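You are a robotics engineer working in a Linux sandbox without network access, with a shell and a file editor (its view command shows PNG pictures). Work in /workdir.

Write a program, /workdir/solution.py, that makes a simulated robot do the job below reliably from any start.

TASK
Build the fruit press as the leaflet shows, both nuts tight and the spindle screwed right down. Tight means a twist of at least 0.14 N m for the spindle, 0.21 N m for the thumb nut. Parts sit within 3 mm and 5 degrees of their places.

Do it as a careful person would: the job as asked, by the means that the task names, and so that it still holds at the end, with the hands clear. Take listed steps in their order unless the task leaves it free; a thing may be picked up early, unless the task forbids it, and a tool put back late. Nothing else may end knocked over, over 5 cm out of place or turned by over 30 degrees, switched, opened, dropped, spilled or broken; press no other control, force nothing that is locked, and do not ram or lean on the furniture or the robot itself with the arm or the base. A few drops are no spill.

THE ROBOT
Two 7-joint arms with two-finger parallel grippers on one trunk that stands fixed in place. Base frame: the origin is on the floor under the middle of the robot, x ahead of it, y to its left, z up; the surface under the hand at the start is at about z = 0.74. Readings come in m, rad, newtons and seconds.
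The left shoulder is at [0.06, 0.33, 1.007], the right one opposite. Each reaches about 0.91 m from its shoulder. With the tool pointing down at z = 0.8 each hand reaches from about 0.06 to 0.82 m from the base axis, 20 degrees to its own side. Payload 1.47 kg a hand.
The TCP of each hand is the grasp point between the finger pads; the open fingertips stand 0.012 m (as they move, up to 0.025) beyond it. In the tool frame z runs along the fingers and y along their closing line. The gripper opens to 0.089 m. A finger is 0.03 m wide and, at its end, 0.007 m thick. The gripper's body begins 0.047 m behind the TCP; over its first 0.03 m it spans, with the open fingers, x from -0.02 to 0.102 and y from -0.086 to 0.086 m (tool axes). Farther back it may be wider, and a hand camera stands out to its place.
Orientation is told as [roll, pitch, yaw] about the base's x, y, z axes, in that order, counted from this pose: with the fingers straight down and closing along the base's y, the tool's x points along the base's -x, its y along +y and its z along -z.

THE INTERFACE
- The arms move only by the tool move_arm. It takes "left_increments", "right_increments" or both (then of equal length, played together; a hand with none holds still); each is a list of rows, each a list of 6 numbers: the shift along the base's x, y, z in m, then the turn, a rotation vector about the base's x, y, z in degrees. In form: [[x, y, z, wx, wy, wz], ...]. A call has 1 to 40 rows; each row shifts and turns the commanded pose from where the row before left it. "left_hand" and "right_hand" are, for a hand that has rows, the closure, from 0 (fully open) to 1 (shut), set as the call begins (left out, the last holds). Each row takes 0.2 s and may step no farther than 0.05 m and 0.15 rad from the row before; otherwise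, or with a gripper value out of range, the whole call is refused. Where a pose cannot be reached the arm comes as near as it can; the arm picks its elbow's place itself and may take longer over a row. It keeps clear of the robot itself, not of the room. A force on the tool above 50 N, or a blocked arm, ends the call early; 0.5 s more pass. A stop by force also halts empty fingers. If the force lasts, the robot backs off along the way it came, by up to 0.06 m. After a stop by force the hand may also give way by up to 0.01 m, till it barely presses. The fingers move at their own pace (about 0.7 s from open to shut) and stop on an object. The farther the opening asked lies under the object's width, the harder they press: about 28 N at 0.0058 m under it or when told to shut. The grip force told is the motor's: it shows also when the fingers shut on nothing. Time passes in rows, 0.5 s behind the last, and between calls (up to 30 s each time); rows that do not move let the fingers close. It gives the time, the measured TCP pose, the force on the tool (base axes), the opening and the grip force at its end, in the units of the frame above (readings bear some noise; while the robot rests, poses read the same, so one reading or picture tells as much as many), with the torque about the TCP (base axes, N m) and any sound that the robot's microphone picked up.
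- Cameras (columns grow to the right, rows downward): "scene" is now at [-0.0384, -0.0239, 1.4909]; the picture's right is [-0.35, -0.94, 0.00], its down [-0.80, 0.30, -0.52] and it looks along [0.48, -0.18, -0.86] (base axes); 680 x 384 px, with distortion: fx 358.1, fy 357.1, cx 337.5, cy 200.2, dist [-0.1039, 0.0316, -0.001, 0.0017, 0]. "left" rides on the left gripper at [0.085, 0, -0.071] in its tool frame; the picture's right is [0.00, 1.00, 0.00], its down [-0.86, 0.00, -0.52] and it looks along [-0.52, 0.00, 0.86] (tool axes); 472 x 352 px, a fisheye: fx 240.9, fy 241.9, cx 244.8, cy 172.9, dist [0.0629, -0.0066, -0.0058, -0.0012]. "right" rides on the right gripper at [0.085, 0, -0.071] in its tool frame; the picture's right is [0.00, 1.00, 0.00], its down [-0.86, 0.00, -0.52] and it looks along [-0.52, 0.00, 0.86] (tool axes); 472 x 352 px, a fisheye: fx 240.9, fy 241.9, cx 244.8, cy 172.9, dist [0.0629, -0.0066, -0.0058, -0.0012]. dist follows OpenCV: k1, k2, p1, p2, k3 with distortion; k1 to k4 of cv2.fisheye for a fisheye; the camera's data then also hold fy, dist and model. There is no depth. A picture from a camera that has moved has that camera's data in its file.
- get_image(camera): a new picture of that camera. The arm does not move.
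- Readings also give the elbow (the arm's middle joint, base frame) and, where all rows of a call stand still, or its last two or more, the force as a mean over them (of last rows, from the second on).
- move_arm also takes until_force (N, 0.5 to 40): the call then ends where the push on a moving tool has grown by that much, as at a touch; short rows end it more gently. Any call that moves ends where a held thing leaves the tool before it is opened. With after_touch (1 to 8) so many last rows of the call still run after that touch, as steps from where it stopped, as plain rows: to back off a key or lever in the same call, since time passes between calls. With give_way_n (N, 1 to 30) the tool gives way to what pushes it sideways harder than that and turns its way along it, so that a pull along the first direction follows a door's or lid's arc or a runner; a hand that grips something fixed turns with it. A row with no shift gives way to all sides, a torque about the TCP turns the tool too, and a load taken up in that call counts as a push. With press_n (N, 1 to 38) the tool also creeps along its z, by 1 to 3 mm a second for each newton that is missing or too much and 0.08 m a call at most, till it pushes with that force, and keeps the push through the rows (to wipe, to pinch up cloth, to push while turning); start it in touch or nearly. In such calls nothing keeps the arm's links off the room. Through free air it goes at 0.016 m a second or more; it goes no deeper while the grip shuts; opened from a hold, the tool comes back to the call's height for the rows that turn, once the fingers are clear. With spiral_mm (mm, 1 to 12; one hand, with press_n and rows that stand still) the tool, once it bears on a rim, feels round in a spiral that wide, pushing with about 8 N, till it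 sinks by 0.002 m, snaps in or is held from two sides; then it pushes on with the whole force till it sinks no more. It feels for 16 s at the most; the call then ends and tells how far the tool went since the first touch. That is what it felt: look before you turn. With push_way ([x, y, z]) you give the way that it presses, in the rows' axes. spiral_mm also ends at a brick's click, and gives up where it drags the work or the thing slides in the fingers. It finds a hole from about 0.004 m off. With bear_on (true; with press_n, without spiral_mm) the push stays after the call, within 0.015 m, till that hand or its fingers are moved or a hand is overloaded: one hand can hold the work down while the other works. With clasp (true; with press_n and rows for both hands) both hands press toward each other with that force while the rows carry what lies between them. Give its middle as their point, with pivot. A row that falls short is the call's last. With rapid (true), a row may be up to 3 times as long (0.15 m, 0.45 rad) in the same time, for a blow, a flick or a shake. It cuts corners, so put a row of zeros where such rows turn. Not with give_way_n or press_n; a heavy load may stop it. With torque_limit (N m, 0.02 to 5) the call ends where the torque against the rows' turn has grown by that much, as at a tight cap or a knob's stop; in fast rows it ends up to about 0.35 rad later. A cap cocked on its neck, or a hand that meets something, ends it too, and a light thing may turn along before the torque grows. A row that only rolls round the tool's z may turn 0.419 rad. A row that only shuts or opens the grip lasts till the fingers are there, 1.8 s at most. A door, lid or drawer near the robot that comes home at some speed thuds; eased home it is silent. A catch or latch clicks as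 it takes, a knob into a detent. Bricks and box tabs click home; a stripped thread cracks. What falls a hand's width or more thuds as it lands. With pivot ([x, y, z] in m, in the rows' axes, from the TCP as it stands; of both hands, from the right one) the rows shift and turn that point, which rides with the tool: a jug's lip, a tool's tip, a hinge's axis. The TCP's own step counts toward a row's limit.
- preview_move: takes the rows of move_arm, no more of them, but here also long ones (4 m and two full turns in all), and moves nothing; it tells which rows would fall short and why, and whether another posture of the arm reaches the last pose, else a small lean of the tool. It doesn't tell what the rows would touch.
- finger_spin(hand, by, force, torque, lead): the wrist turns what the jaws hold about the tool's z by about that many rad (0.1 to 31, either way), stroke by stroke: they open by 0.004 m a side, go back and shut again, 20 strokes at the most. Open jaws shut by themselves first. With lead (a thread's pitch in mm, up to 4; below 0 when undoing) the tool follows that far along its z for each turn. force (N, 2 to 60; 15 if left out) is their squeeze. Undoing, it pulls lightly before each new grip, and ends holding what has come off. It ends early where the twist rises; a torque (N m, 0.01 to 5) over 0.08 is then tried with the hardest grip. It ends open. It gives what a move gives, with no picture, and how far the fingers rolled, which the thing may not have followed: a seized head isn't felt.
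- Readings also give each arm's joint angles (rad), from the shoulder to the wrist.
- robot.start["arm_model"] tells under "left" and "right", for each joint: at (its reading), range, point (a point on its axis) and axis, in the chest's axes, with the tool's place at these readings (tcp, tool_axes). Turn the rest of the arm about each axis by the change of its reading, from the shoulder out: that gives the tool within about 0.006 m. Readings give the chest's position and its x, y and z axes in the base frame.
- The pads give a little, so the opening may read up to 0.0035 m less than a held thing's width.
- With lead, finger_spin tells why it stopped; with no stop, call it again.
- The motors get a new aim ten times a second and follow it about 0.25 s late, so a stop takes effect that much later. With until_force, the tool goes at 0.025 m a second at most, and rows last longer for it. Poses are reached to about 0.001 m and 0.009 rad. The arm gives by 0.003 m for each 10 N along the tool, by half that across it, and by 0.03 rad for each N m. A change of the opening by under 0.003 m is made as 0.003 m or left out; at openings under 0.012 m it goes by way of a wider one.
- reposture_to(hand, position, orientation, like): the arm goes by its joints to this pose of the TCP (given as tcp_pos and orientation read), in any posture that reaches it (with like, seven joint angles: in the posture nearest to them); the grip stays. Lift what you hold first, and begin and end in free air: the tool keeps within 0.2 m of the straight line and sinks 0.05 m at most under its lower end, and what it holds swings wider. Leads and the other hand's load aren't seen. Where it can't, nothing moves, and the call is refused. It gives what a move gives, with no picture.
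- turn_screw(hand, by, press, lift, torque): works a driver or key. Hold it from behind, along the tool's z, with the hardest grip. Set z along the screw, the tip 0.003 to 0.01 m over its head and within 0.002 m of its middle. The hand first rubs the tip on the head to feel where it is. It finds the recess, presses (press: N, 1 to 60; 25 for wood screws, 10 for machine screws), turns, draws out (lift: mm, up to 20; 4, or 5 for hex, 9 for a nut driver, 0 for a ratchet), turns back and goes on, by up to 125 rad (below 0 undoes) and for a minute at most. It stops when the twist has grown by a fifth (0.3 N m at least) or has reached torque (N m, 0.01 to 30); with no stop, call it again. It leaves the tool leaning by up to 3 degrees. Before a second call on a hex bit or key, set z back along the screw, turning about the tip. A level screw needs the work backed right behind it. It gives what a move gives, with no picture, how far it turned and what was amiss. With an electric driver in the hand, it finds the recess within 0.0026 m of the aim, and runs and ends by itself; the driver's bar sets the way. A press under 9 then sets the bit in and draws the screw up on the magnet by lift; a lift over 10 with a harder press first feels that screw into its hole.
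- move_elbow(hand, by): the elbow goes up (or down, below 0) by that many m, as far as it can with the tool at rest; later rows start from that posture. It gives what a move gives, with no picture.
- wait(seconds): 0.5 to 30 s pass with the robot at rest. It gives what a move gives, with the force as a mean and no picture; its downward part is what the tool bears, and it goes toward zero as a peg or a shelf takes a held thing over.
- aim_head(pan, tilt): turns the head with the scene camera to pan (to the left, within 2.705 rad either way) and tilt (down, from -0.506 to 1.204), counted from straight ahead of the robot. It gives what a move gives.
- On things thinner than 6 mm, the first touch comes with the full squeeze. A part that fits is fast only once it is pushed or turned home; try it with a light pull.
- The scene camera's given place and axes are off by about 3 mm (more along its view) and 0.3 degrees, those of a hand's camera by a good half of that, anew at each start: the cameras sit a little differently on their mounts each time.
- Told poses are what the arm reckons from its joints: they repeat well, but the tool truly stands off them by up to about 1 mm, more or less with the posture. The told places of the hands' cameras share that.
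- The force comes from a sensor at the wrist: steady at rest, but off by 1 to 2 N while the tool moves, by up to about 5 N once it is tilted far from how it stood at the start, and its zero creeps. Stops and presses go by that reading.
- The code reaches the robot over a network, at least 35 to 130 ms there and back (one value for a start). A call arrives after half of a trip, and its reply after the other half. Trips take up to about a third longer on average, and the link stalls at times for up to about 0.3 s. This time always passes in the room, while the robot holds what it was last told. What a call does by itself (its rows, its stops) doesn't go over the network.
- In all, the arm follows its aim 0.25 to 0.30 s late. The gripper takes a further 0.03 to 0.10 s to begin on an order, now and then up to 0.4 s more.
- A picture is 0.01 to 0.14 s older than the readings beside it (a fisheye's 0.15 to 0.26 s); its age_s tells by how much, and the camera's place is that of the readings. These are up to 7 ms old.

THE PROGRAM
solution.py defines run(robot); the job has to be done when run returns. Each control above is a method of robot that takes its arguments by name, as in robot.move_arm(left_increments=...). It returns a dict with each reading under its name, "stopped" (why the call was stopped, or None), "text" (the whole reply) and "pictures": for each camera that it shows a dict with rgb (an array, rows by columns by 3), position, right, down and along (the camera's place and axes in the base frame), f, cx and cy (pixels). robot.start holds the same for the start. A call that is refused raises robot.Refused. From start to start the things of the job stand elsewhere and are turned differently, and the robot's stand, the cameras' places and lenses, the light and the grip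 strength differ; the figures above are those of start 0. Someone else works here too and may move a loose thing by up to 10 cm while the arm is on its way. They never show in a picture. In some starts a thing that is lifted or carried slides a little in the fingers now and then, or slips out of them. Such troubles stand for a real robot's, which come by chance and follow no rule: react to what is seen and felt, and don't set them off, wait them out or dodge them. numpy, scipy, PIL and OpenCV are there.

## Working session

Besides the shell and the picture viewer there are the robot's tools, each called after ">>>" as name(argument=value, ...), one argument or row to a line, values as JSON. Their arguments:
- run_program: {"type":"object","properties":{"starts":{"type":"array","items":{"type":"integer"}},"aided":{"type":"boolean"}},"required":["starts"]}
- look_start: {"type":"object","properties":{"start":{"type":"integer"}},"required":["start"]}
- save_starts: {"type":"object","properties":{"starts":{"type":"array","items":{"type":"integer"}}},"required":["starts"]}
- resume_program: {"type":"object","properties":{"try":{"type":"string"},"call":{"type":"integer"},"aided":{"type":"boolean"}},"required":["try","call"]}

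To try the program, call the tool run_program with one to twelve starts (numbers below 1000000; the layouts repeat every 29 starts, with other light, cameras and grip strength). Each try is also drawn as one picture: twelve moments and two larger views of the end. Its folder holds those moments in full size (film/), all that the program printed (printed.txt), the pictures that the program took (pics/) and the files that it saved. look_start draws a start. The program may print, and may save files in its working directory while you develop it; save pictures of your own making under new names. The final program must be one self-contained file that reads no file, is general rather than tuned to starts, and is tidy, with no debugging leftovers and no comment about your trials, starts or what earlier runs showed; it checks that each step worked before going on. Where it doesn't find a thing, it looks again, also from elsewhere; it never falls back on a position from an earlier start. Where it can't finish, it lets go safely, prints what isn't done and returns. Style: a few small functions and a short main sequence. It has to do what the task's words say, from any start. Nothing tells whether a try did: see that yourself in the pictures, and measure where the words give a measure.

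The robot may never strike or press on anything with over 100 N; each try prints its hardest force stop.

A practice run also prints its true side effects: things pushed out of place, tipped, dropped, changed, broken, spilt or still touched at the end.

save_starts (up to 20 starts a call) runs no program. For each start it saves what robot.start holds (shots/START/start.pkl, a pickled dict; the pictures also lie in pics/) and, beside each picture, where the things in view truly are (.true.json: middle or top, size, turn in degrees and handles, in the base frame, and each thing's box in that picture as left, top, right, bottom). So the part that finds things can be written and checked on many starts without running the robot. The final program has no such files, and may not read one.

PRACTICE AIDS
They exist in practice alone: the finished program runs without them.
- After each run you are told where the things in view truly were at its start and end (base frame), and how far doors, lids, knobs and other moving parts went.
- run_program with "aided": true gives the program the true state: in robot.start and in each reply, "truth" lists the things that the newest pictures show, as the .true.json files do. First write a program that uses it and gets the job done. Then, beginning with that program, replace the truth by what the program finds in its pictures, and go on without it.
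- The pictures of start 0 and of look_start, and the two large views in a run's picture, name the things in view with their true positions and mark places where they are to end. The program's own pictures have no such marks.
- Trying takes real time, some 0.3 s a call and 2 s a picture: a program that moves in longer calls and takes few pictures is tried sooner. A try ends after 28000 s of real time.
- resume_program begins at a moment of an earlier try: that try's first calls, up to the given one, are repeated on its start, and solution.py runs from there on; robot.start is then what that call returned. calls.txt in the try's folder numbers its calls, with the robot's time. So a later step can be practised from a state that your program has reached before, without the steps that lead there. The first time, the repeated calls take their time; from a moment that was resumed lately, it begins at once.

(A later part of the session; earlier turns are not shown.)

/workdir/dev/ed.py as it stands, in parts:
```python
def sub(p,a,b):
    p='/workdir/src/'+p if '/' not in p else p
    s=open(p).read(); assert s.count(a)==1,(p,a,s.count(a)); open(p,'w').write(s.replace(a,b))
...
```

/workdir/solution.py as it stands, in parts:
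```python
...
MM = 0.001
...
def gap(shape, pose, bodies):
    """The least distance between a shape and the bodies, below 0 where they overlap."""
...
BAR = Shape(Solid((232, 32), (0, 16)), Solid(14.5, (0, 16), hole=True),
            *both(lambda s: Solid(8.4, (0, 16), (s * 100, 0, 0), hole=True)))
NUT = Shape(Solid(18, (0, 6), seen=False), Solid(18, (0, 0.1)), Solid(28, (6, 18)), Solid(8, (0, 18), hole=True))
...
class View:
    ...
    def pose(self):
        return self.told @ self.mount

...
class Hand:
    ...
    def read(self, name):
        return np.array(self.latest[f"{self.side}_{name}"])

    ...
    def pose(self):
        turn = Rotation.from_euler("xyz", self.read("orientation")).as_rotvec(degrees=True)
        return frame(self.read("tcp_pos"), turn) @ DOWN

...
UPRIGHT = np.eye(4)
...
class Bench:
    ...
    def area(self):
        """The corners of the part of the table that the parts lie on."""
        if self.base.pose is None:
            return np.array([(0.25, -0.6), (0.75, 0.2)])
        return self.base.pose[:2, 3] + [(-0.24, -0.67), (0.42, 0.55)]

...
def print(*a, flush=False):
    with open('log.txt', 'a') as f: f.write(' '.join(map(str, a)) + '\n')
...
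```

>>> run_program(
  starts=[100,101,102,103,104,105,106,107,108,109,110,111],
)

```text
start 100: the program ran to its end; ended at 101 s after 39 calls; force stops 0; side effects: tq head is still touched; picture: runs/036_start100/film.png
truly, at the start (base frame, m): stave middle [0.545, 0.172, 0.801], turned -109.0 degrees; stave middle [0.602, 0.116, 0.801], turned -109.0 degrees; stave middle [0.512, 0.076, 0.801], turned -109.0 degrees; stave middle [0.58, 0.052, 0.801], turned -109.0 degrees; stave middle [0.624, 0.181, 0.801], turned -109.0 degrees; stave middle [0.523, 0.108, 0.801], turned -109.0 degrees; stave middle [0.569, 0.02, 0.801], turned -109.0 degrees; stave middle [0.501, 0.043, 0.801], turned -109.0 degrees; stave middle [0.613, 0.148, 0.801], turned -109.0 degrees; stave middle [0.556, 0.204, 0.801], turned -109.0 degrees; stave middle [0.591, 0.084, 0.801], turned -109.0 degrees; stave middle [0.534, 0.14, 0.801], turned -109.0 degrees; black hoop middle [0.363, 0.114, 0.749], turned -72.0 degrees; red top hoop middle [0.556, -0.295, 0.75], turned 82.0 degrees; pressing plate middle [0.436, -0.526, 0.761], turned -90.0 degrees; pressing block middle [0.532, -0.526, 0.806], turned -119.0 degrees
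truly, at the end (base frame, m): stave middle [0.545, 0.172, 0.801], turned -109.0 degrees; stave middle [0.602, 0.116, 0.801], turned -109.0 degrees; stave middle [0.512, 0.076, 0.801], turned -109.0 degrees; stave middle [0.58, 0.052, 0.801], turned -109.0 degrees; stave middle [0.624, 0.181, 0.801], turned -109.0 degrees; stave middle [0.523, 0.108, 0.801], turned -109.0 degrees; stave middle [0.569, 0.02, 0.801], turned -109.0 degrees; stave middle [0.501, 0.043, 0.801], turned -109.0 degrees; stave middle [0.613, 0.148, 0.801], turned -109.0 degrees; stave middle [0.556, 0.204, 0.801], turned -109.0 degrees; stave middle [0.591, 0.084, 0.801], turned -109.0 degrees; stave middle [0.534, 0.14, 0.801], turned -109.0 degrees; black hoop middle [0.363, 0.114, 0.749], turned -72.0 degrees; red top hoop middle [0.556, -0.295, 0.75], turned 82.0 degrees; pressing plate middle [0.436, -0.526, 0.761], turned -90.0 degrees; pressing block middle [0.532, -0.526, 0.806], turned -119.0 degrees
CRASH Trouble('the right arm fell short')

start 101: the program ran to its end; ended at 87 s after 33 calls; force stops 0; side effects: none; picture: runs/036_start101/film.png
truly, at the start (base frame, m): stave middle [0.668, 0.18, 0.801], turned -83.0 degrees; stave middle [0.744, 0.155, 0.801], turned -83.0 degrees; stave middle [0.681, 0.078, 0.801], turned -83.0 degrees; stave middle [0.752, 0.087, 0.801], turned -83.0 degrees; stave middle [0.735, 0.222, 0.801], turned -83.0 degrees; stave middle [0.677, 0.112, 0.801], turned -83.0 degrees; stave middle [0.757, 0.054, 0.801], turned -83.0 degrees; stave middle [0.685, 0.045, 0.801], turned -83.0 degrees; stave middle [0.739, 0.189, 0.801], turned -83.0 degrees; stave middle [0.664, 0.213, 0.801], turned -83.0 degrees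; stave middle [0.748, 0.121, 0.801], turned -83.0 degrees; stave middle [0.672, 0.146, 0.801], turned -83.0 degrees; black hoop middle [0.52, 0.033, 0.749], turned -90.0 degrees; red top hoop middle [0.677, -0.39, 0.75], turned -141.0 degrees; pressing plate middle [0.86, -0.531, 0.761], turned -15.0 degrees; pressing block middle [0.709, -0.694, 0.806], turned 127.0 degrees
truly, at the end (base frame, m): stave middle [0.668, 0.18, 0.801], turned -83.0 degrees; stave middle [0.744, 0.155, 0.801], turned -83.0 degrees; stave middle [0.681, 0.078, 0.801], turned -83.0 degrees; stave middle [0.752, 0.087, 0.801], turned -83.0 degrees; stave middle [0.735, 0.222, 0.801], turned -83.0 degrees; stave middle [0.677, 0.112, 0.801], turned -83.0 degrees; stave middle [0.757, 0.054, 0.801], turned -83.0 degrees; stave middle [0.685, 0.045, 0.801], turned -83.0 degrees; stave middle [0.739, 0.189, 0.801], turned -83.0 degrees; stave middle [0.664, 0.213, 0.801], turned -83.0 degrees; stave middle [0.748, 0.121, 0.801], turned -83.0 degrees; stave middle [0.672, 0.146, 0.801], turned -83.0 degrees; black hoop middle [0.52, 0.033, 0.749], turned -90.0 degrees; red top hoop middle [0.677, -0.39, 0.75], turned -141.0 degrees; pressing plate middle [0.86, -0.531, 0.761], turned -15.0 degrees; pressing block middle [0.709, -0.694, 0.806], turned 127.0 degrees
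CRASH Trouble('it is not where it was')

start 102: the program ran to its end; ended at 102 s after 41 calls; force stops 0; side effects: tq head is still touched; picture: runs/036_start102/film.png
truly, at the start (base frame, m): stave middle [0.522, 0.073, 0.801], turned -90.0 degrees; stave middle [0.595, 0.04, 0.801], turned -90.0 degrees; stave middle [0.523, -0.029, 0.801], turned -90.0 degrees; stave middle [0.595, -0.028, 0.801], turned -90.0 degrees; stave middle [0.594, 0.108, 0.801], turned -90.0 degrees; stave middle [0.523, 0.005, 0.801], turned -90.0 degrees; stave middle [0.596, -0.062, 0.801], turned -90.0 degrees; stave middle [0.524, -0.063, 0.801], turned -90.0 degrees; stave middle [0.594, 0.074, 0.801], turned -90.0 degrees; stave middle [0.522, 0.107, 0.801], turned -90.0 degrees; stave middle [0.595, 0.006, 0.801], turned -90.0 degrees; stave middle [0.523, 0.039, 0.801], turned -90.0 degrees; black hoop middle [0.472, 0.224, 0.749], turned -180.0 degrees; red top hoop middle [0.528, -0.442, 0.75], turned -87.0 degrees; pressing plate middle [0.433, -0.636, 0.761], turned -55.0 degrees; pressing block middle [0.606, -0.61, 0.806], turned -4.0 degrees
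truly, at the end (base frame, m): stave middle [0.522, 0.073, 0.801], turned -90.0 degrees; stave middle [0.595, 0.04, 0.801], turned -90.0 degrees; stave middle [0.523, -0.029, 0.801], turned -90.0 degrees; stave middle [0.595, -0.028, 0.801], turned -90.0 degrees; stave middle [0.594, 0.108, 0.801], turned -90.0 degrees; stave middle [0.523, 0.005, 0.801], turned -90.0 degrees; stave middle [0.596, -0.062, 0.801], turned -90.0 degrees; stave middle [0.524, -0.063, 0.801], turned -90.0 degrees; stave middle [0.594, 0.074, 0.801], turned -90.0 degrees; stave middle [0.522, 0.107, 0.801], turned -90.0 degrees; stave middle [0.595, 0.006, 0.801], turned -90.0 degrees; stave middle [0.523, 0.039, 0.801], turned -90.0 degrees; black hoop middle [0.472, 0.224, 0.749], turned -180.0 degrees; red top hoop middle [0.528, -0.442, 0.75], turned -87.0 degrees; pressing plate middle [0.433, -0.636, 0.761], turned -55.0 degrees; pressing block middle [0.606, -0.61, 0.806], turned -4.0 degrees
CRASH Trouble('the right arm fell short')

start 103: the program ran to its end; ended at 143 s after 55 calls; force stops 0; side effects: none; picture: runs/036_start103/film.png
truly, at the start (base frame, m): stave middle [0.507, -0.015, 0.801], turned -72.0 degrees; stave middle [0.586, -0.026, 0.801], turned -72.0 degrees; stave middle [0.538, -0.112, 0.801], turned -72.0 degrees; stave middle [0.606, -0.09, 0.801], turned -72.0 degrees; stave middle [0.565, 0.039, 0.801], turned -72.0 degrees; stave middle [0.527, -0.08, 0.801], turned -72.0 degrees; stave middle [0.617, -0.123, 0.801], turned -72.0 degrees; stave middle [0.548, -0.145, 0.801], turned -72.0 degrees; stave middle [0.575, 0.007, 0.801], turned -72.0 degrees; stave middle [0.496, 0.017, 0.801], turned -72.0 degrees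; stave middle [0.596, -0.058, 0.801], turned -72.0 degrees; stave middle [0.517, -0.048, 0.801], turned -72.0 degrees; black hoop middle [0.37, 0.138, 0.749], turned 93.0 degrees; red top hoop middle [0.591, -0.539, 0.75], turned -92.0 degrees; pressing plate middle [0.432, -0.672, 0.761], turned -127.0 degrees; pressing block middle [0.704, -0.686, 0.806], turned 17.0 degrees
truly, at the end (base frame, m): stave middle [0.509, -0.014, 0.801], turned -74.0 degrees; stave middle [0.587, -0.026, 0.801], turned -73.0 degrees; stave middle [0.539, -0.112, 0.801], turned -73.0 degrees; stave middle [0.608, -0.091, 0.801], turned -73.0 degrees; stave middle [0.568, 0.04, 0.801], turned -73.0 degrees; stave middle [0.529, -0.079, 0.801], turned -73.0 degrees; stave middle [0.618, -0.123, 0.801], turned -73.0 degrees; stave middle [0.548, -0.144, 0.801], turned -73.0 degrees; stave middle [0.578, 0.007, 0.801], turned -73.0 degrees; stave middle [0.507, 0.021, 0.801], turned -73.0 degrees; stave middle [0.598, -0.058, 0.801], turned -73.0 degrees; stave middle [0.519, -0.046, 0.801], turned -73.0 degrees; black hoop middle [0.37, 0.138, 0.749], turned 93.0 degrees; red top hoop middle [0.591, -0.539, 0.75], turned -92.0 degrees; pressing plate middle [0.432, -0.672, 0.761], turned -127.0 degrees; pressing block middle [0.704, -0.686, 0.806], turned 17.0 degrees

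start 104: the program ran to its end; ended at 140 s after 55 calls; force stops 0; side effects: none; picture: runs/036_start104/film.png
truly, at the start (base frame, m): stave middle [0.656, 0.124, 0.801], turned -70.0 degrees; stave middle [0.735, 0.117, 0.801], turned -70.0 degrees; stave middle [0.691, 0.028, 0.801], turned -70.0 degrees; stave middle [0.759, 0.053, 0.801], turned -70.0 degrees; stave middle [0.712, 0.181, 0.801], turned -70.0 degrees; stave middle [0.68, 0.06, 0.801], turned -70.0 degrees; stave middle [0.771, 0.021, 0.801], turned -70.0 degrees; stave middle [0.703, -0.003, 0.801], turned -70.0 degrees; stave middle [0.724, 0.149, 0.801], turned -70.0 degrees; stave middle [0.644, 0.156, 0.801], turned -70.0 degrees; stave middle [0.747, 0.085, 0.801], turned -70.0 degrees; stave middle [0.668, 0.092, 0.801], turned -70.0 degrees; black hoop middle [0.487, 0.054, 0.749], turned -85.0 degrees; red top hoop middle [0.723, -0.465, 0.75], turned -111.0 degrees; pressing plate middle [0.516, -0.674, 0.761], turned 74.0 degrees; pressing block middle [0.691, -0.649, 0.806], turned -115.0 degrees
truly, at the end (base frame, m): stave middle [0.656, 0.124, 0.801], turned -70.0 degrees; stave middle [0.735, 0.117, 0.801], turned -70.0 degrees; stave middle [0.691, 0.028, 0.801], turned -70.0 degrees; stave middle [0.759, 0.053, 0.801], turned -70.0 degrees; stave middle [0.712, 0.181, 0.801], turned -70.0 degrees; stave middle [0.68, 0.06, 0.801], turned -70.0 degrees; stave middle [0.771, 0.021, 0.801], turned -70.0 degrees; stave middle [0.703, -0.003, 0.801], turned -70.0 degrees; stave middle [0.724, 0.149, 0.801], turned -70.0 degrees; stave middle [0.644, 0.156, 0.801], turned -70.0 degrees; stave middle [0.747, 0.085, 0.801], turned -70.0 degrees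; stave middle [0.668, 0.092, 0.801], turned -70.0 degrees; black hoop middle [0.487, 0.054, 0.749], turned -85.0 degrees; red top hoop middle [0.723, -0.465, 0.75], turned -111.0 degrees; pressing plate middle [0.516, -0.674, 0.761], turned 74.0 degrees; pressing block middle [0.691, -0.649, 0.806], turned -115.0 degrees

start 105: the program ran to its end; ended at 150 s after 58 calls; force stops 0; side effects: none; picture: runs/036_start105/film.png
truly, at the start (base frame, m): stave middle [0.572, 0.185, 0.801], turned -97.0 degrees; stave middle [0.639, 0.142, 0.801], turned -97.0 degrees; stave middle [0.56, 0.083, 0.801], turned -97.0 degrees; stave middle [0.631, 0.075, 0.801], turned -97.0 degrees; stave middle [0.648, 0.21, 0.801], turned -97.0 degrees; stave middle [0.564, 0.117, 0.801], turned -97.0 degrees; stave middle [0.627, 0.041, 0.801], turned -97.0 degrees; stave middle [0.556, 0.05, 0.801], turned -97.0 degrees; stave middle [0.644, 0.176, 0.801], turned -97.0 degrees; stave middle [0.576, 0.218, 0.801], turned -97.0 degrees; stave middle [0.635, 0.108, 0.801], turned -97.0 degrees; stave middle [0.568, 0.151, 0.801], turned -97.0 degrees; black hoop middle [0.386, 0.11, 0.749], turned -86.0 degrees; red top hoop middle [0.607, -0.356, 0.75], turned -174.0 degrees; pressing plate middle [0.64, -0.517, 0.761], turned 161.0 degrees; pressing block middle [0.527, -0.604, 0.806], turned 165.0 degrees
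truly, at the end (base frame, m): stave middle [0.572, 0.185, 0.801], turned -97.0 degrees; stave middle [0.639, 0.142, 0.801], turned -97.0 degrees; stave middle [0.56, 0.083, 0.801], turned -97.0 degrees; stave middle [0.631, 0.075, 0.801], turned -97.0 degrees; stave middle [0.648, 0.21, 0.801], turned -97.0 degrees; stave middle [0.564, 0.117, 0.801], turned -97.0 degrees; stave middle [0.627, 0.041, 0.801], turned -97.0 degrees; stave middle [0.556, 0.05, 0.801], turned -97.0 degrees; stave middle [0.644, 0.176, 0.801], turned -97.0 degrees; stave middle [0.576, 0.218, 0.801], turned -97.0 degrees; stave middle [0.635, 0.108, 0.801], turned -97.0 degrees; stave middle [0.568, 0.151, 0.801], turned -97.0 degrees; black hoop middle [0.386, 0.11, 0.749], turned -86.0 degrees; red top hoop middle [0.607, -0.356, 0.75], turned -174.0 degrees; pressing plate middle [0.64, -0.517, 0.761], turned 161.0 degrees; pressing block middle [0.527, -0.604, 0.806], turned 165.0 degrees

start 106: the program ran to its end; ended at 153 s after 56 calls; force stops 0; side effects: none; picture: runs/036_start106/film.png
truly, at the start (base frame, m): stave middle [0.487, 0.194, 0.801], turned -81.0 degrees; stave middle [0.564, 0.172, 0.801], turned -81.0 degrees; stave middle [0.503, 0.094, 0.801], turned -81.0 degrees; stave middle [0.574, 0.104, 0.801], turned -81.0 degrees; stave middle [0.553, 0.239, 0.801], turned -81.0 degrees; stave middle [0.498, 0.127, 0.801], turned -81.0 degrees; stave middle [0.579, 0.071, 0.801], turned -81.0 degrees; stave middle [0.508, 0.06, 0.801], turned -81.0 degrees; stave middle [0.559, 0.205, 0.801], turned -81.0 degrees; stave middle [0.482, 0.228, 0.801], turned -81.0 degrees; stave middle [0.569, 0.138, 0.801], turned -81.0 degrees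; stave middle [0.493, 0.161, 0.801], turned -81.0 degrees; black hoop middle [0.338, 0.15, 0.749], turned -82.0 degrees; red top hoop middle [0.537, -0.348, 0.75], turned -121.0 degrees; pressing plate middle [0.6, -0.611, 0.761], turned -96.0 degrees; pressing block middle [0.542, -0.494, 0.806], turned -96.0 degrees
truly, at the end (base frame, m): stave middle [0.487, 0.194, 0.801], turned -81.0 degrees; stave middle [0.564, 0.172, 0.801], turned -81.0 degrees; stave middle [0.503, 0.094, 0.801], turned -81.0 degrees; stave middle [0.574, 0.104, 0.801], turned -81.0 degrees; stave middle [0.553, 0.239, 0.801], turned -81.0 degrees; stave middle [0.498, 0.127, 0.801], turned -81.0 degrees; stave middle [0.579, 0.071, 0.801], turned -81.0 degrees; stave middle [0.508, 0.06, 0.801], turned -81.0 degrees; stave middle [0.559, 0.205, 0.801], turned -81.0 degrees; stave middle [0.482, 0.228, 0.801], turned -81.0 degrees; stave middle [0.569, 0.138, 0.801], turned -81.0 degrees; stave middle [0.493, 0.161, 0.801], turned -81.0 degrees; black hoop middle [0.338, 0.15, 0.749], turned -82.0 degrees; red top hoop middle [0.537, -0.348, 0.75], turned -121.0 degrees; pressing plate middle [0.6, -0.611, 0.761], turned -96.0 degrees; pressing block middle [0.542, -0.494, 0.806], turned -96.0 degrees

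start 107: the program ran to its end; ended at 111 s after 43 calls; force stops 0; side effects: tq head is still touched; picture: runs/036_start107/film.png
truly, at the start (base frame, m): stave middle [0.461, 0.087, 0.801], turned -66.0 degrees; stave middle [0.541, 0.085, 0.801], turned -66.0 degrees; stave middle [0.502, -0.006, 0.801], turned -66.0 degrees; stave middle [0.568, 0.023, 0.801], turned -66.0 degrees; stave middle [0.513, 0.148, 0.801], turned -66.0 degrees; stave middle [0.489, 0.025, 0.801], turned -66.0 degrees; stave middle [0.582, -0.008, 0.801], turned -66.0 degrees; stave middle [0.516, -0.037, 0.801], turned -66.0 degrees; stave middle [0.527, 0.116, 0.801], turned -66.0 degrees; stave middle [0.448, 0.119, 0.801], turned -66.0 degrees; stave middle [0.555, 0.054, 0.801], turned -66.0 degrees; stave middle [0.475, 0.056, 0.801], turned -66.0 degrees; black hoop middle [0.314, 0.179, 0.749], turned -101.0 degrees; red top hoop middle [0.5, -0.347, 0.75], turned 114.0 degrees; pressing plate middle [0.611, -0.525, 0.761], turned -92.0 degrees; pressing block middle [0.325, -0.614, 0.806], turned -41.0 degrees
truly, at the end (base frame, m): stave middle [0.461, 0.087, 0.801], turned -66.0 degrees; stave middle [0.541, 0.085, 0.801], turned -66.0 degrees; stave middle [0.502, -0.006, 0.801], turned -66.0 degrees; stave middle [0.568, 0.023, 0.801], turned -66.0 degrees; stave middle [0.513, 0.148, 0.801], turned -66.0 degrees; stave middle [0.489, 0.025, 0.801], turned -66.0 degrees; stave middle [0.582, -0.008, 0.801], turned -66.0 degrees; stave middle [0.516, -0.037, 0.801], turned -66.0 degrees; stave middle [0.527, 0.116, 0.801], turned -66.0 degrees; stave middle [0.448, 0.119, 0.801], turned -66.0 degrees; stave middle [0.555, 0.054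, 0.801], turned -66.0 degrees; stave middle [0.475, 0.056, 0.801], turned -66.0 degrees; black hoop middle [0.314, 0.179, 0.749], turned -101.0 degrees; red top hoop middle [0.5, -0.347, 0.75], turned 114.0 degrees; pressing plate middle [0.611, -0.525, 0.761], turned -92.0 degrees; pressing block middle [0.325, -0.614, 0.806], turned -41.0 degrees
CRASH Trouble('the right arm fell short')

start 108: the program ran to its end; ended at 150 s after 58 calls; force stops 0; side effects: none; picture: runs/036_start108/film.png
truly, at the start (base frame, m): stave middle [0.462, 0.115, 0.801], turned -77.0 degrees; stave middle [0.539, 0.098, 0.801], turned -77.0 degrees; stave middle [0.484, 0.016, 0.801], turned -77.0 degrees; stave middle [0.554, 0.032, 0.801], turned -77.0 degrees; stave middle [0.524, 0.164, 0.801], turned -77.0 degrees; stave middle [0.477, 0.049, 0.801], turned -77.0 degrees; stave middle [0.562, -0.002, 0.801], turned -77.0 degrees; stave middle [0.492, -0.018, 0.801], turned -77.0 degrees; stave middle [0.532, 0.131, 0.801], turned -77.0 degrees; stave middle [0.454, 0.148, 0.801], turned -77.0 degrees; stave middle [0.547, 0.065, 0.801], turned -77.0 degrees; stave middle [0.469, 0.082, 0.801], turned -77.0 degrees; black hoop middle [0.334, 0.176, 0.749], turned -84.0 degrees; red top hoop middle [0.508, -0.384, 0.75], turned 144.0 degrees; pressing plate middle [0.248, -0.601, 0.761], turned -18.0 degrees; pressing block middle [0.523, -0.189, 0.806], turned -97.0 degrees
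truly, at the end (base frame, m): stave middle [0.462, 0.115, 0.801], turned -77.0 degrees; stave middle [0.539, 0.098, 0.801], turned -77.0 degrees; stave middle [0.484, 0.016, 0.801], turned -77.0 degrees; stave middle [0.554, 0.032, 0.801], turned -77.0 degrees; stave middle [0.524, 0.164, 0.801], turned -77.0 degrees; stave middle [0.477, 0.049, 0.801], turned -77.0 degrees; stave middle [0.562, -0.002, 0.801], turned -77.0 degrees; stave middle [0.492, -0.018, 0.801], turned -77.0 degrees; stave middle [0.532, 0.131, 0.801], turned -77.0 degrees; stave middle [0.454, 0.148, 0.801], turned -77.0 degrees; stave middle [0.547, 0.065, 0.801], turned -77.0 degrees; stave middle [0.469, 0.082, 0.801], turned -77.0 degrees; black hoop middle [0.334, 0.176, 0.749], turned -84.0 degrees; red top hoop middle [0.508, -0.384, 0.75], turned 144.0 degrees; pressing plate middle [0.248, -0.601, 0.761], turned -18.0 degrees; pressing block middle [0.523, -0.189, 0.806], turned -97.0 degrees

start 109: the program ran to its end; ended at 144 s after 58 calls; force stops 0; side effects: none; picture: runs/036_start109/film.png
truly, at the start (base frame, m): stave middle [0.63, 0.152, 0.801], turned -100.0 degrees; stave middle [0.695, 0.107, 0.801], turned -100.0 degrees; stave middle [0.613, 0.052, 0.801], turned -100.0 degrees; stave middle [0.684, 0.04, 0.801], turned -100.0 degrees; stave middle [0.707, 0.174, 0.801], turned -100.0 degrees; stave middle [0.619, 0.085, 0.801], turned -100.0 degrees; stave middle [0.678, 0.006, 0.801], turned -100.0 degrees; stave middle [0.607, 0.018, 0.801], turned -100.0 degrees; stave middle [0.701, 0.14, 0.801], turned -100.0 degrees; stave middle [0.636, 0.186, 0.801], turned -100.0 degrees; stave middle [0.69, 0.073, 0.801], turned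 -100.0 degrees; stave middle [0.624, 0.119, 0.801], turned -100.0 degrees; black hoop middle [0.436, 0.061, 0.749], turned -85.0 degrees; red top hoop middle [0.665, -0.463, 0.75], turned -83.0 degrees; pressing plate middle [0.536, -0.72, 0.761], turned -148.0 degrees; pressing block middle [0.649, -0.692, 0.806], turned 175.0 degrees
truly, at the end (base frame, m): stave middle [0.63, 0.152, 0.801], turned -100.0 degrees; stave middle [0.695, 0.107, 0.801], turned -100.0 degrees; stave middle [0.613, 0.052, 0.801], turned -100.0 degrees; stave middle [0.684, 0.04, 0.801], turned -100.0 degrees; stave middle [0.707, 0.174, 0.801], turned -100.0 degrees; stave middle [0.619, 0.085, 0.801], turned -100.0 degrees; stave middle [0.678, 0.006, 0.801], turned -100.0 degrees; stave middle [0.607, 0.018, 0.801], turned -100.0 degrees; stave middle [0.701, 0.14, 0.801], turned -100.0 degrees; stave middle [0.636, 0.186, 0.801], turned -100.0 degrees; stave middle [0.69, 0.073, 0.801], turned -100.0 degrees; stave middle [0.624, 0.119, 0.801], turned -100.0 degrees; black hoop middle [0.436, 0.061, 0.749], turned -85.0 degrees; red top hoop middle [0.665, -0.463, 0.75], turned -83.0 degrees; pressing plate middle [0.536, -0.72, 0.761], turned -148.0 degrees; pressing block middle [0.649, -0.692, 0.806], turned 175.0 degrees

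start 110: the program ran to its end; ended at 103 s after 39 calls; force stops 0; side effects: none; picture: runs/036_start110/film.png
truly, at the start (base frame, m): stave middle [0.515, 0.013, 0.801], turned -88.0 degrees; stave middle [0.588, -0.019, 0.801], turned -88.0 degrees; stave middle [0.519, -0.089, 0.801], turned -88.0 degrees; stave middle [0.591, -0.087, 0.801], turned -88.0 degrees; stave middle [0.585, 0.049, 0.801], turned -88.0 degrees; stave middle [0.517, -0.055, 0.801], turned -88.0 degrees; stave middle [0.592, -0.121, 0.801], turned -88.0 degrees; stave middle [0.52, -0.123, 0.801], turned -88.0 degrees; stave middle [0.587, 0.015, 0.801], turned -88.0 degrees; stave middle [0.513, 0.046, 0.801], turned -88.0 degrees; stave middle [0.589, -0.053, 0.801], turned -88.0 degrees; stave middle [0.516, -0.021, 0.801], turned -88.0 degrees; black hoop middle [0.323, 0.081, 0.749], turned 89.0 degrees; red top hoop middle [0.461, -0.457, 0.75], turned 168.0 degrees; pressing plate middle [0.508, -0.662, 0.761], turned -11.0 degrees; pressing block middle [0.661, -0.493, 0.806], turned -127.0 degrees
truly, at the end (base frame, m): stave middle [0.515, 0.013, 0.801], turned -88.0 degrees; stave middle [0.588, -0.019, 0.801], turned -88.0 degrees; stave middle [0.519, -0.089, 0.801], turned -88.0 degrees; stave middle [0.591, -0.087, 0.801], turned -88.0 degrees; stave middle [0.585, 0.049, 0.801], turned -88.0 degrees; stave middle [0.517, -0.055, 0.801], turned -88.0 degrees; stave middle [0.592, -0.121, 0.801], turned -88.0 degrees; stave middle [0.52, -0.123, 0.801], turned -88.0 degrees; stave middle [0.587, 0.015, 0.801], turned -88.0 degrees; stave middle [0.513, 0.046, 0.801], turned -88.0 degrees; stave middle [0.589, -0.053, 0.801],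 turned -88.0 degrees; stave middle [0.516, -0.021, 0.801], turned -88.0 degrees; black hoop middle [0.323, 0.081, 0.749], turned 89.0 degrees; red top hoop middle [0.461, -0.457, 0.75], turned 168.0 degrees; pressing plate middle [0.508, -0.662, 0.761], turned -11.0 degrees; pressing block middle [0.661, -0.493, 0.806], turned -127.0 degrees
CRASH Trouble('it has slipped out of the fingers')

start 111: the program ran to its end; ended at 142 s after 53 calls; force stops 0; side effects: none; picture: runs/036_start111/film.png
truly, at the start (base frame, m): stave middle [0.511, 0.142, 0.801], turned -66.0 degrees; stave middle [0.591, 0.14, 0.801], turned -66.0 degrees; stave middle [0.552, 0.049, 0.801], turned -66.0 degrees; stave middle [0.618, 0.077, 0.801], turned -66.0 degrees; stave middle [0.564, 0.202, 0.801], turned -66.0 degrees; stave middle [0.539, 0.08, 0.801], turned -66.0 degrees; stave middle [0.632, 0.046, 0.801], turned -66.0 degrees; stave middle [0.566, 0.017, 0.801], turned -66.0 degrees; stave middle [0.577, 0.171, 0.801], turned -66.0 degrees; stave middle [0.498, 0.173, 0.801], turned -66.0 degrees; stave middle [0.605, 0.109, 0.801], turned -66.0 degrees; stave middle [0.525, 0.111, 0.801], turned -66.0 degrees; black hoop middle [0.353, 0.169, 0.749], turned -98.0 degrees; red top hoop middle [0.58, -0.297, 0.75], turned 88.0 degrees; pressing plate middle [0.625, -0.454, 0.761], turned 12.0 degrees; pressing block middle [0.442, -0.341, 0.806], turned 123.0 degrees
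truly, at the end (base frame, m): stave middle [0.511, 0.142, 0.801], turned -66.0 degrees; stave middle [0.591, 0.14, 0.801], turned -66.0 degrees; stave middle [0.552, 0.049, 0.801], turned -66.0 degrees; stave middle [0.618, 0.077, 0.801], turned -66.0 degrees; stave middle [0.564, 0.202, 0.801], turned -66.0 degrees; stave middle [0.539, 0.08, 0.801], turned -66.0 degrees; stave middle [0.632, 0.046, 0.801], turned -66.0 degrees; stave middle [0.566, 0.017, 0.801], turned -66.0 degrees; stave middle [0.577, 0.171, 0.801], turned -66.0 degrees; stave middle [0.498, 0.173, 0.801], turned -66.0 degrees; stave middle [0.605, 0.109, 0.801], turned -66.0 degrees; stave middle [0.525, 0.111, 0.801], turned -66.0 degrees; black hoop middle [0.353, 0.169, 0.749], turned -98.0 degrees; red top hoop middle [0.58, -0.297, 0.75], turned 88.0 degrees; pressing plate middle [0.625, -0.454, 0.761], turned 12.0 degrees; pressing block middle [0.442, -0.341, 0.806], turned 123.0 degrees
```

```bash
cd /workdir; cat dev/final.py; sed -n '/^def sightings/,/^def survey/p' src/look.py
```

```text
import ast, re
names = 'geometry parts vision search hand plan look steps main'.split()
text = ''.join(open(f'/workdir/src/{n}.py').read() for n in names)
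text = ''.join(l for l in text.splitlines(True) if not re.match(r'\s*(log|save)\(', l))
for a, b in [('short = hand.creep(shifted(tool, z=-0.02), force=3)', 'hand.creep(shifted(tool, z=-0.02), force=3)'),
             ('values, match = adjust(views, BASE', 'values, _ = adjust(views, BASE'),
             ('thing.pose, match = fit(look_around', 'thing.pose, _ = fit(look_around'),
             ('seen, match = fit(views, shape, stand', 'seen, _ = fit(views, shape, stand'),
             ('unlikely, pose, score, match))', 'unlikely, pose))'),
             ('    found.sort(key=lambda sighting: -sighting[0])\n    return [sighting[:2] for sighting in found]', '    return sorted(found, key=lambda sighting: -sighting[0])')]:
    assert text.count(a) == 1, a
    text = text.replace(a, b)
tree = ast.parse(text)
for f in ast.walk(tree):
    if isinstance(f, ast.FunctionDef):
        ns = [n for n in ast.walk(f) if isinstance(n, ast.Name)]
        unused = ({n.id for n in ns if isinstance(n.ctx, ast.Store)} | {a.arg for a in f.args.args}) - {n.id for n in ns if isinstance(n.ctx, ast.Load)} - {'_', 'self'}
        if unused: print('unused in', f.name, unused)
        if len(re.findall(r'\b%s\b' % f.name, text)) < 2 and not f.name.startswith('__'): print('never called', f.name)
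for n in tree.body:
    if isinstance(n, ast.Assign) and len(re.findall(r'\b%s\b' % n.targets[0].id, text)) < 2: print('unused', n.targets[0].id)
open('/workdir/solution.py', 'w').write(text)
print(text.count('\n'), 'lines; longest', max(map(len, text.splitlines())))
def sightings(bench, thing, views, near=None):
    """Where a thing seems to be, near a point or anywhere, as (score, pose) pairs, the likeliest first."""
    (shape, others), found = bench.looks(thing), []
    area = bench.area if near is None else np.clip(near[:2] + np.c_[[-1, 1]] * (0.12 + 1.7 * shape.radius), *bench.area)
    kin = [body for body in others if body[0] is shape]
    masked = kin if shape is STAVE else [body for body in others if body[0] is not HOLDER]
    for rest in thing.rests:
        round_, extent = thing.period < 90 and abs(rest[2, 2]) > 0.999, np.abs(apply(rest, shape.points)[:, :2]).max()
        yaws = [0] if round_ else np.arange(0, thing.period if rest is UPRIGHT else 360, np.degrees(5 * MM / extent))
        spread = (3, 3, 0, 0, 0, 3 * (not round_)) if rest is UPRIGHT or round_ else (3, 3, 4, 5, 5, 5) if shape is STAVE else (3, 3, 2, 3, 3, 3)
        for score, guess in search(views, shape, thing.colour, rest, yaws, *area, masked, count=2):
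            pose, match = refit(bench, thing, views, guess, spread)
            unlikely = gap(shape, pose, kin) < -3.5 * MM or shape is NUT and score < 0.65
            found.append((min(score, 1) + match - unlikely - 0.2 * (rest[2, 2] < -0.9), pose, score, match))
    found.sort(key=lambda sighting: -sighting[0])
    log("found", thing.name, *(f"{s:.2f}+{m:.2f} {(p @ thing.middle)[:3, 3] * 1000} t{180 - tilt_of(p):.0f}" for _, p, s, m in found[:2]))
    return [sighting[:2] for sighting in found]


def survey(bench):
```

```bash
cd /workdir; python - <<'E'
s=open('dev/final.py').read()
s=s.replace("import ast, re\n","import ast, os, re\nif os.path.exists('/workdir/solution.py'): os.remove('/workdir/solution.py')\n")
s=s.replace("('unlikely, pose, score, match))', 'unlikely, pose))')","(', pose, score, match))', ', pose))')")
open('dev/final.py','w').write(s)
E
python dev/final.py && grep -nE "(^|[ ;])(log|save)\(|DEV|pickle|open\(" solution.py; tail -24 solution.py; for s in 101 110; do echo == $s; grep -E "crossbar|gripped|roll" runs/036_start$s/log.txt | cut -c1-160; tail -3 runs/036_start$s/trace.txt | cut -c1-330; done; grep -h "found crossbar" runs/036_*/log.txt | cut -c1-130 | head -40
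```

```text
unused in search {'score'}
never called run
1466 lines; longest 149
    screw_on(bench, bench.spindle, seat, SPINDLE_GRIPS[0], pitch=4 * MM, stroke=None, torque=0.21, height=181 * MM)


def run(robot):
    bench = Bench(robot)
    steps = {
        "finding the parts": lambda: survey(bench),
        "plate": lambda: mount(bench, bench.plate, on_base(bench, 34, 16)),
        "block": lambda: mount(bench, bench.block, on_base(bench, 48, 28)),
        "staves": lambda: mount_staves(bench),
        "black hoop": lambda: mount(bench, bench.black_hoop, on_base(bench, 50, 94)),
        "red hoop": lambda: mount(bench, bench.red_hoop, on_base(bench, 126, 18)),
        "crossbar": lambda: mount(bench, bench.bar, on_base(bench, 184, 30, yaws=[90])),
        "first thumb nut": lambda: mount_nut(bench, bench.nuts[0], -1),
        "second thumb nut": lambda: mount_nut(bench, bench.nuts[1], 1),
        "spindle": lambda: mount_spindle(bench),
    }
    for number, (name, step) in enumerate(steps.items()):
        try:
            step()
        except Trouble as trouble:
            print(f"Stopped at the step '{name}': {trouble}. Not done: {', '.join(list(steps)[number:])}.")
            break
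    park(bench)
== 101
  28    39s found crossbar 1.08+0.81 [ 475.26 -190.57  748.  ] t0 0.79+0.49 [ 483.29 -172.17  748.  ] t0
  30    73s found crossbar 1.05+0.84 [ 475.2  -190.97  748.  ] t0 0.74+0.48 [ 467.27 -208.94  748.  ] t0
  33    87s hover crossbar 0.13 [1.95 3.32 0.  ] [0.   0.   0.28]
31 79.2 move_arm {'right_increments': 7, 'rapid': True, 'right_hand': 0.48198198198198205} -> [0.4667, -0.2095, 0.9979] O[0.002, 0.265, -1.986] F[0.0, -0.1, -0.2] M[0.02, 0.0, 0.0] w0.0461 q[0.035, -0.29, 0.14, 2.297, 0.309, 1.002, -1.133]  [("right joints allow a turn about the tool's z of", [4.712, -1.92])]
32 87.3 move_arm {'right_increments': 37, 'until_force': 8} -> [0.4666, -0.2102, 0.8235] O[0.002, 0.265, -1.988] F[0.0, 0.0, -0.1] M[0.01, -0.01, -0.01] w0.0461 q[0.084, 0.026, 0.155, 2.527, 0.466, 0.468, -1.321]  [("right joints allow a turn about the tool's z of", [4.363, -1.745])]
33 87.3 get_image {'camera': 'right'} -> None ONone FNone MNone wNone qNone  [('taken', '')]
== 110
  30    42s found crossbar 0.97+0.78 [ 296.68 -243.56  748.  ] t0 0.76+0.55 [179.42 -38.3  759.7 ] t112
  32    75s found crossbar 1.01+0.73 [ 296.1  -244.45  748.  ] t0 0.84+0.47 [ 189.74 -107.31  759.51] t95
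  35    94s hover crossbar 0.85 [-0.03 -1.04  0.  ] [ 0.    0.   -0.18]
  38    99s gripped 1.14 32.00 [0.5 0.4 0.3]
37 97.4 move_arm {'right_increments': 6, 'until_force': 4} -> [0.2891, -0.2767, 0.7715] O[0.005, 0.257, -1.807] F[0.7, -0.1, 0.2] M[0.0, 0.11, 0.03] w0.0462 q[0.305, -0.387, -0.183, 3.128, 0.525, 0.34, -1.693]  [("right joints allow a turn about the tool's z of", [0.0, -2.443])]
38 99.0 move_arm {'right_increments': 1, 'right_hand': 1.0} -> [0.2888, -0.2767, 0.7715] O[0.005, 0.257, -1.803] F[0.5, 0.4, 0.3] M[-0.11, 0.16, -0.04] w0.032 q[0.305, -0.387, -0.183, 3.128, 0.524, 0.34, -1.695]  [("right joints allow a turn about the tool's z of", [0.0, -2.443])]
39 102.7 move_arm {'right_increments': 18, 'rapid': False} -> [0.2633, -0.2752, 0.921] O[-0.005, 0.266, -1.803] F[0.6, -0.3, 0.1] M[0.03, 0.11, 0.02] w0.0 q[0.803, -1.4, -0.733, 2.95, -0.55, 1.339, -0.688] stopped in row 9 (right hand): the held thing left the tool; the commanded pose is now the measured one [("right joints allo
  28    38s found crossbar 1.04+0.84 [ 320.06 -149.54  748.  ] t0 0.76+0.51 [ 311.69 -167.64  748.  ] t0
  30    71s found crossbar 1.01+0.84 [ 319.57 -149.38  748.  ] t0 0.77+0.55 [ 311.43 -167.    748.  ] t0
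  28    39s found crossbar 1.08+0.81 [ 475.26 -190.57  748.  ] t0 0.79+0.49 [ 483.29 -172.17  748.  ] t0
  30    73s found crossbar 1.05+0.84 [ 475.2  -190.97  748.  ] t0 0.74+0.48 [ 467.27 -208.94  748.  ] t0
  28    38s found crossbar 0.89+0.72 [ 330.79 -133.13  748.  ] t0 0.76+0.40 [ 318.25 -111.36  748.  ] t0
  30    71s found crossbar 0.76+0.81 [ 330.62 -134.34  748.  ] t0 0.52+0.57 [226.98  74.51 759.37] t75
  28    38s found crossbar 1.08+0.85 [ 319.57 -313.99  748.  ] t0 0.80+0.53 [ 311.96 -295.94  748.  ] t0
  30    71s found crossbar 1.16+0.88 [ 319.93 -313.48  748.  ] t0 0.89+0.52 [ 327.69 -331.61  748.  ] t0
  45   121s found crossbar 1.04+0.72 [423.23 -75.37 748.  ] t0 0.63+0.76 [229.3  137.73 758.18] t66
  53   135s found crossbar 1.02+0.56 [422.84 -74.98 748.  ] t0 0.85+0.36 [415.11 -89.36 748.  ] t0
  28    39s found crossbar 0.98+0.85 [ 487.58 -196.47  748.  ] t0 0.69+0.51 [ 476.93 -212.82  748.  ] t0
  30    72s found crossbar 0.88+0.88 [ 487.46 -196.52  748.  ] t0 0.65+0.49 [ 476.74 -213.11  748.  ] t0
  45   118s found crossbar 1.25+0.80 [ 496.21 -101.06  748.  ] t0 0.90+0.48 [509.58 -86.91 748.  ] t0
  53   131s found crossbar 1.19+0.85 [ 495.85 -100.99  748.  ] t0 0.86+0.50 [ 482.26 -115.48  748.  ] t0
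  28    40s found crossbar 1.08+0.76 [ 352.42 -208.81  748.  ] t0 0.80+0.49 [ 352.72 -228.9   748.  ] t0
  30    73s found crossbar 1.17+0.75 [ 351.49 -208.37  748.  ] t0 0.89+0.48 [ 351.79 -228.17  748.  ] t0
  48   128s found crossbar 1.29+0.79 [395.96 -72.99 748.  ] t0 0.94+0.50 [409.38 -58.82 748.  ] t0
  56   141s found crossbar 1.25+0.81 [396.24 -72.81 748.  ] t0 0.91+0.49 [382.83 -87.05 748.  ] t0
  28    40s found crossbar 0.98+0.71 [346.91 -83.71 748.  ] t0 0.72+0.45 [ 352.49 -102.93  748.  ] t0
  30    74s found crossbar 0.83+0.85 [347.14 -84.08 748.  ] t0 0.55+0.51 [ 352.76 -103.11  748.  ] t0
  48   134s found crossbar 1.13+0.81 [ 445.06 -568.61  748.  ] t0 0.84+0.51 [ 460.94 -579.77  748.  ] t0
  54   145s found crossbar 1.20+0.83 [ 444.68 -568.92  748.  ] t0 0.89+0.53 [ 460.73 -580.2   748.  ] t0
  30    44s found crossbar 1.09+0.76 [ 282.55 -110.57  748.  ] t0 0.79+0.53 [ 177.15 -197.49  759.86] t117
  32    76s found crossbar 1.10+0.86 [ 281.75 -110.55  748.  ] t0 0.77+0.65 [ 175.9  -188.62  763.87] t70
  30    43s found crossbar 1.00+0.80 [ 282.41 -151.82  748.  ] t0 0.79+0.51 [ 178.61 -193.87  760.57] t118
  32    76s found crossbar 1.00+0.85 [ 281.88 -152.24  748.  ] t0 0.73+0.53 [ 274.34 -170.18  748.  ] t0
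  50   131s found crossbar 1.22+0.84 [ 570.44 -566.65  748.  ] t0 0.96+0.53 [ 583.92 -580.65  748.  ] t0
  56   143s found crossbar 1.28+0.85 [ 570.63 -567.26  748.  ] t0 0.98+0.54 [ 584.21 -581.36  748.  ] t0
  28    39s found crossbar 1.15+0.80 [ 411.45 -190.21  748.  ] t0 0.86+0.50 [ 419.37 -172.23  748.  ] t0
  30    72s found crossbar 1.20+0.88 [ 411.38 -189.92  748.  ] t0 0.88+0.50 [ 403.72 -207.51  748.  ] t0
  48   123s found crossbar 1.29+0.76 [ 457.05 -130.85  748.  ] t0 0.95+0.42 [ 467.99 -114.23  748.  ] t0
  56   136s found crossbar 1.25+0.86 [ 457.06 -130.78  748.  ] t0 0.90+0.50 [ 467.76 -114.36  748.  ] t0
  30    42s found crossbar 0.97+0.78 [ 296.68 -243.56  748.  ] t0 0.76+0.55 [179.42 -38.3  759.7 ] t112
  32    75s found crossbar 1.01+0.73 [ 296.1  -244.45  748.  ] t0 0.84+0.47 [ 189.74 -107.31  759.51] t95
  28    38s found crossbar 1.05+0.69 [ 330.3  -142.03  748.  ] t0 0.79+0.43 [ 326.11 -124.1   748.  ] t0
  30    71s found crossbar 1.03+0.87 [ 330.12 -142.73  748.  ] t0 0.76+0.51 [ 334.4  -161.59  748.  ] t0
  45   123s found crossbar 1.29+0.80 [ 515.42 -578.75  748.  ] t0 0.98+0.51 [ 534.07 -584.33  748.  ] t0
  51   134s found crossbar 1.28+0.78 [ 515.15 -579.74  748.  ] t0 0.96+0.47 [ 533.93 -585.42  748.  ] t0
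```

```bash
cd /workdir; for s in 102 103 107 108 110; do grep -h "calibrated right" runs/036_start$s/log.txt | cut -c1-110; done; python - <<'E'
import sys; sys.path.insert(0,'dev')
from ed import *
sub('look.py','''            unlikely = gap(shape, pose, kin) < -3.5 * MM or shape is NUT and score < 0.65
''','''            table_edge = shape is BAR and rest is not UPRIGHT and pose[0, 3] < bench.area[0, 0] + 0.06
            unlikely = table_edge or gap(shape, pose, kin) < -3.5 * MM or shape is NUT and score < 0.65
''')
E
python dev/final.py && ! grep -nE "(^|[ ;])(log|save)\(|DEV|pickle|open\(" solution.py && python -c "import solution; print('imports', solution.run)" && grep -c "^def run" solution.py && rm -rf dev/src_037 && cp -r src dev/src_037 && cp solution.py dev/final_037.py
```

```text
  28    38s calibrated right 0.73 [-0.05  1.88  1.93] [-0.06  0.26  0.06] [ 465.4 -218.4  738.3] [0.   0.   0.
  28    38s calibrated right 0.80 [-0.6   0.51 -1.24] [-0.25 -0.04 -0.  ] [ 466.3 -268.9  739.5] [0.   0.   0.
  30    44s calibrated right 0.74 [-0.97  1.13  1.59] [-0.01  0.23  0.09] [ 415.1 -121.5  738.6] [0.   0.   0.
  30    43s calibrated right 0.73 [ 1.24 -0.39  0.22] [-0.11 -0.06  0.09] [ 415.7 -121.1  738.9] [ 0.   0.  -0
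  30    42s calibrated right 0.77 [-0.61  1.21 -3.02] [-0.07  0.03  0.09] [ 415.4 -220.5  739.4] [ 0.    0.   
unused in search {'score'}
never called run
1467 lines; longest 149
imports <function run at 0x7f5d7effccc0>
1
```

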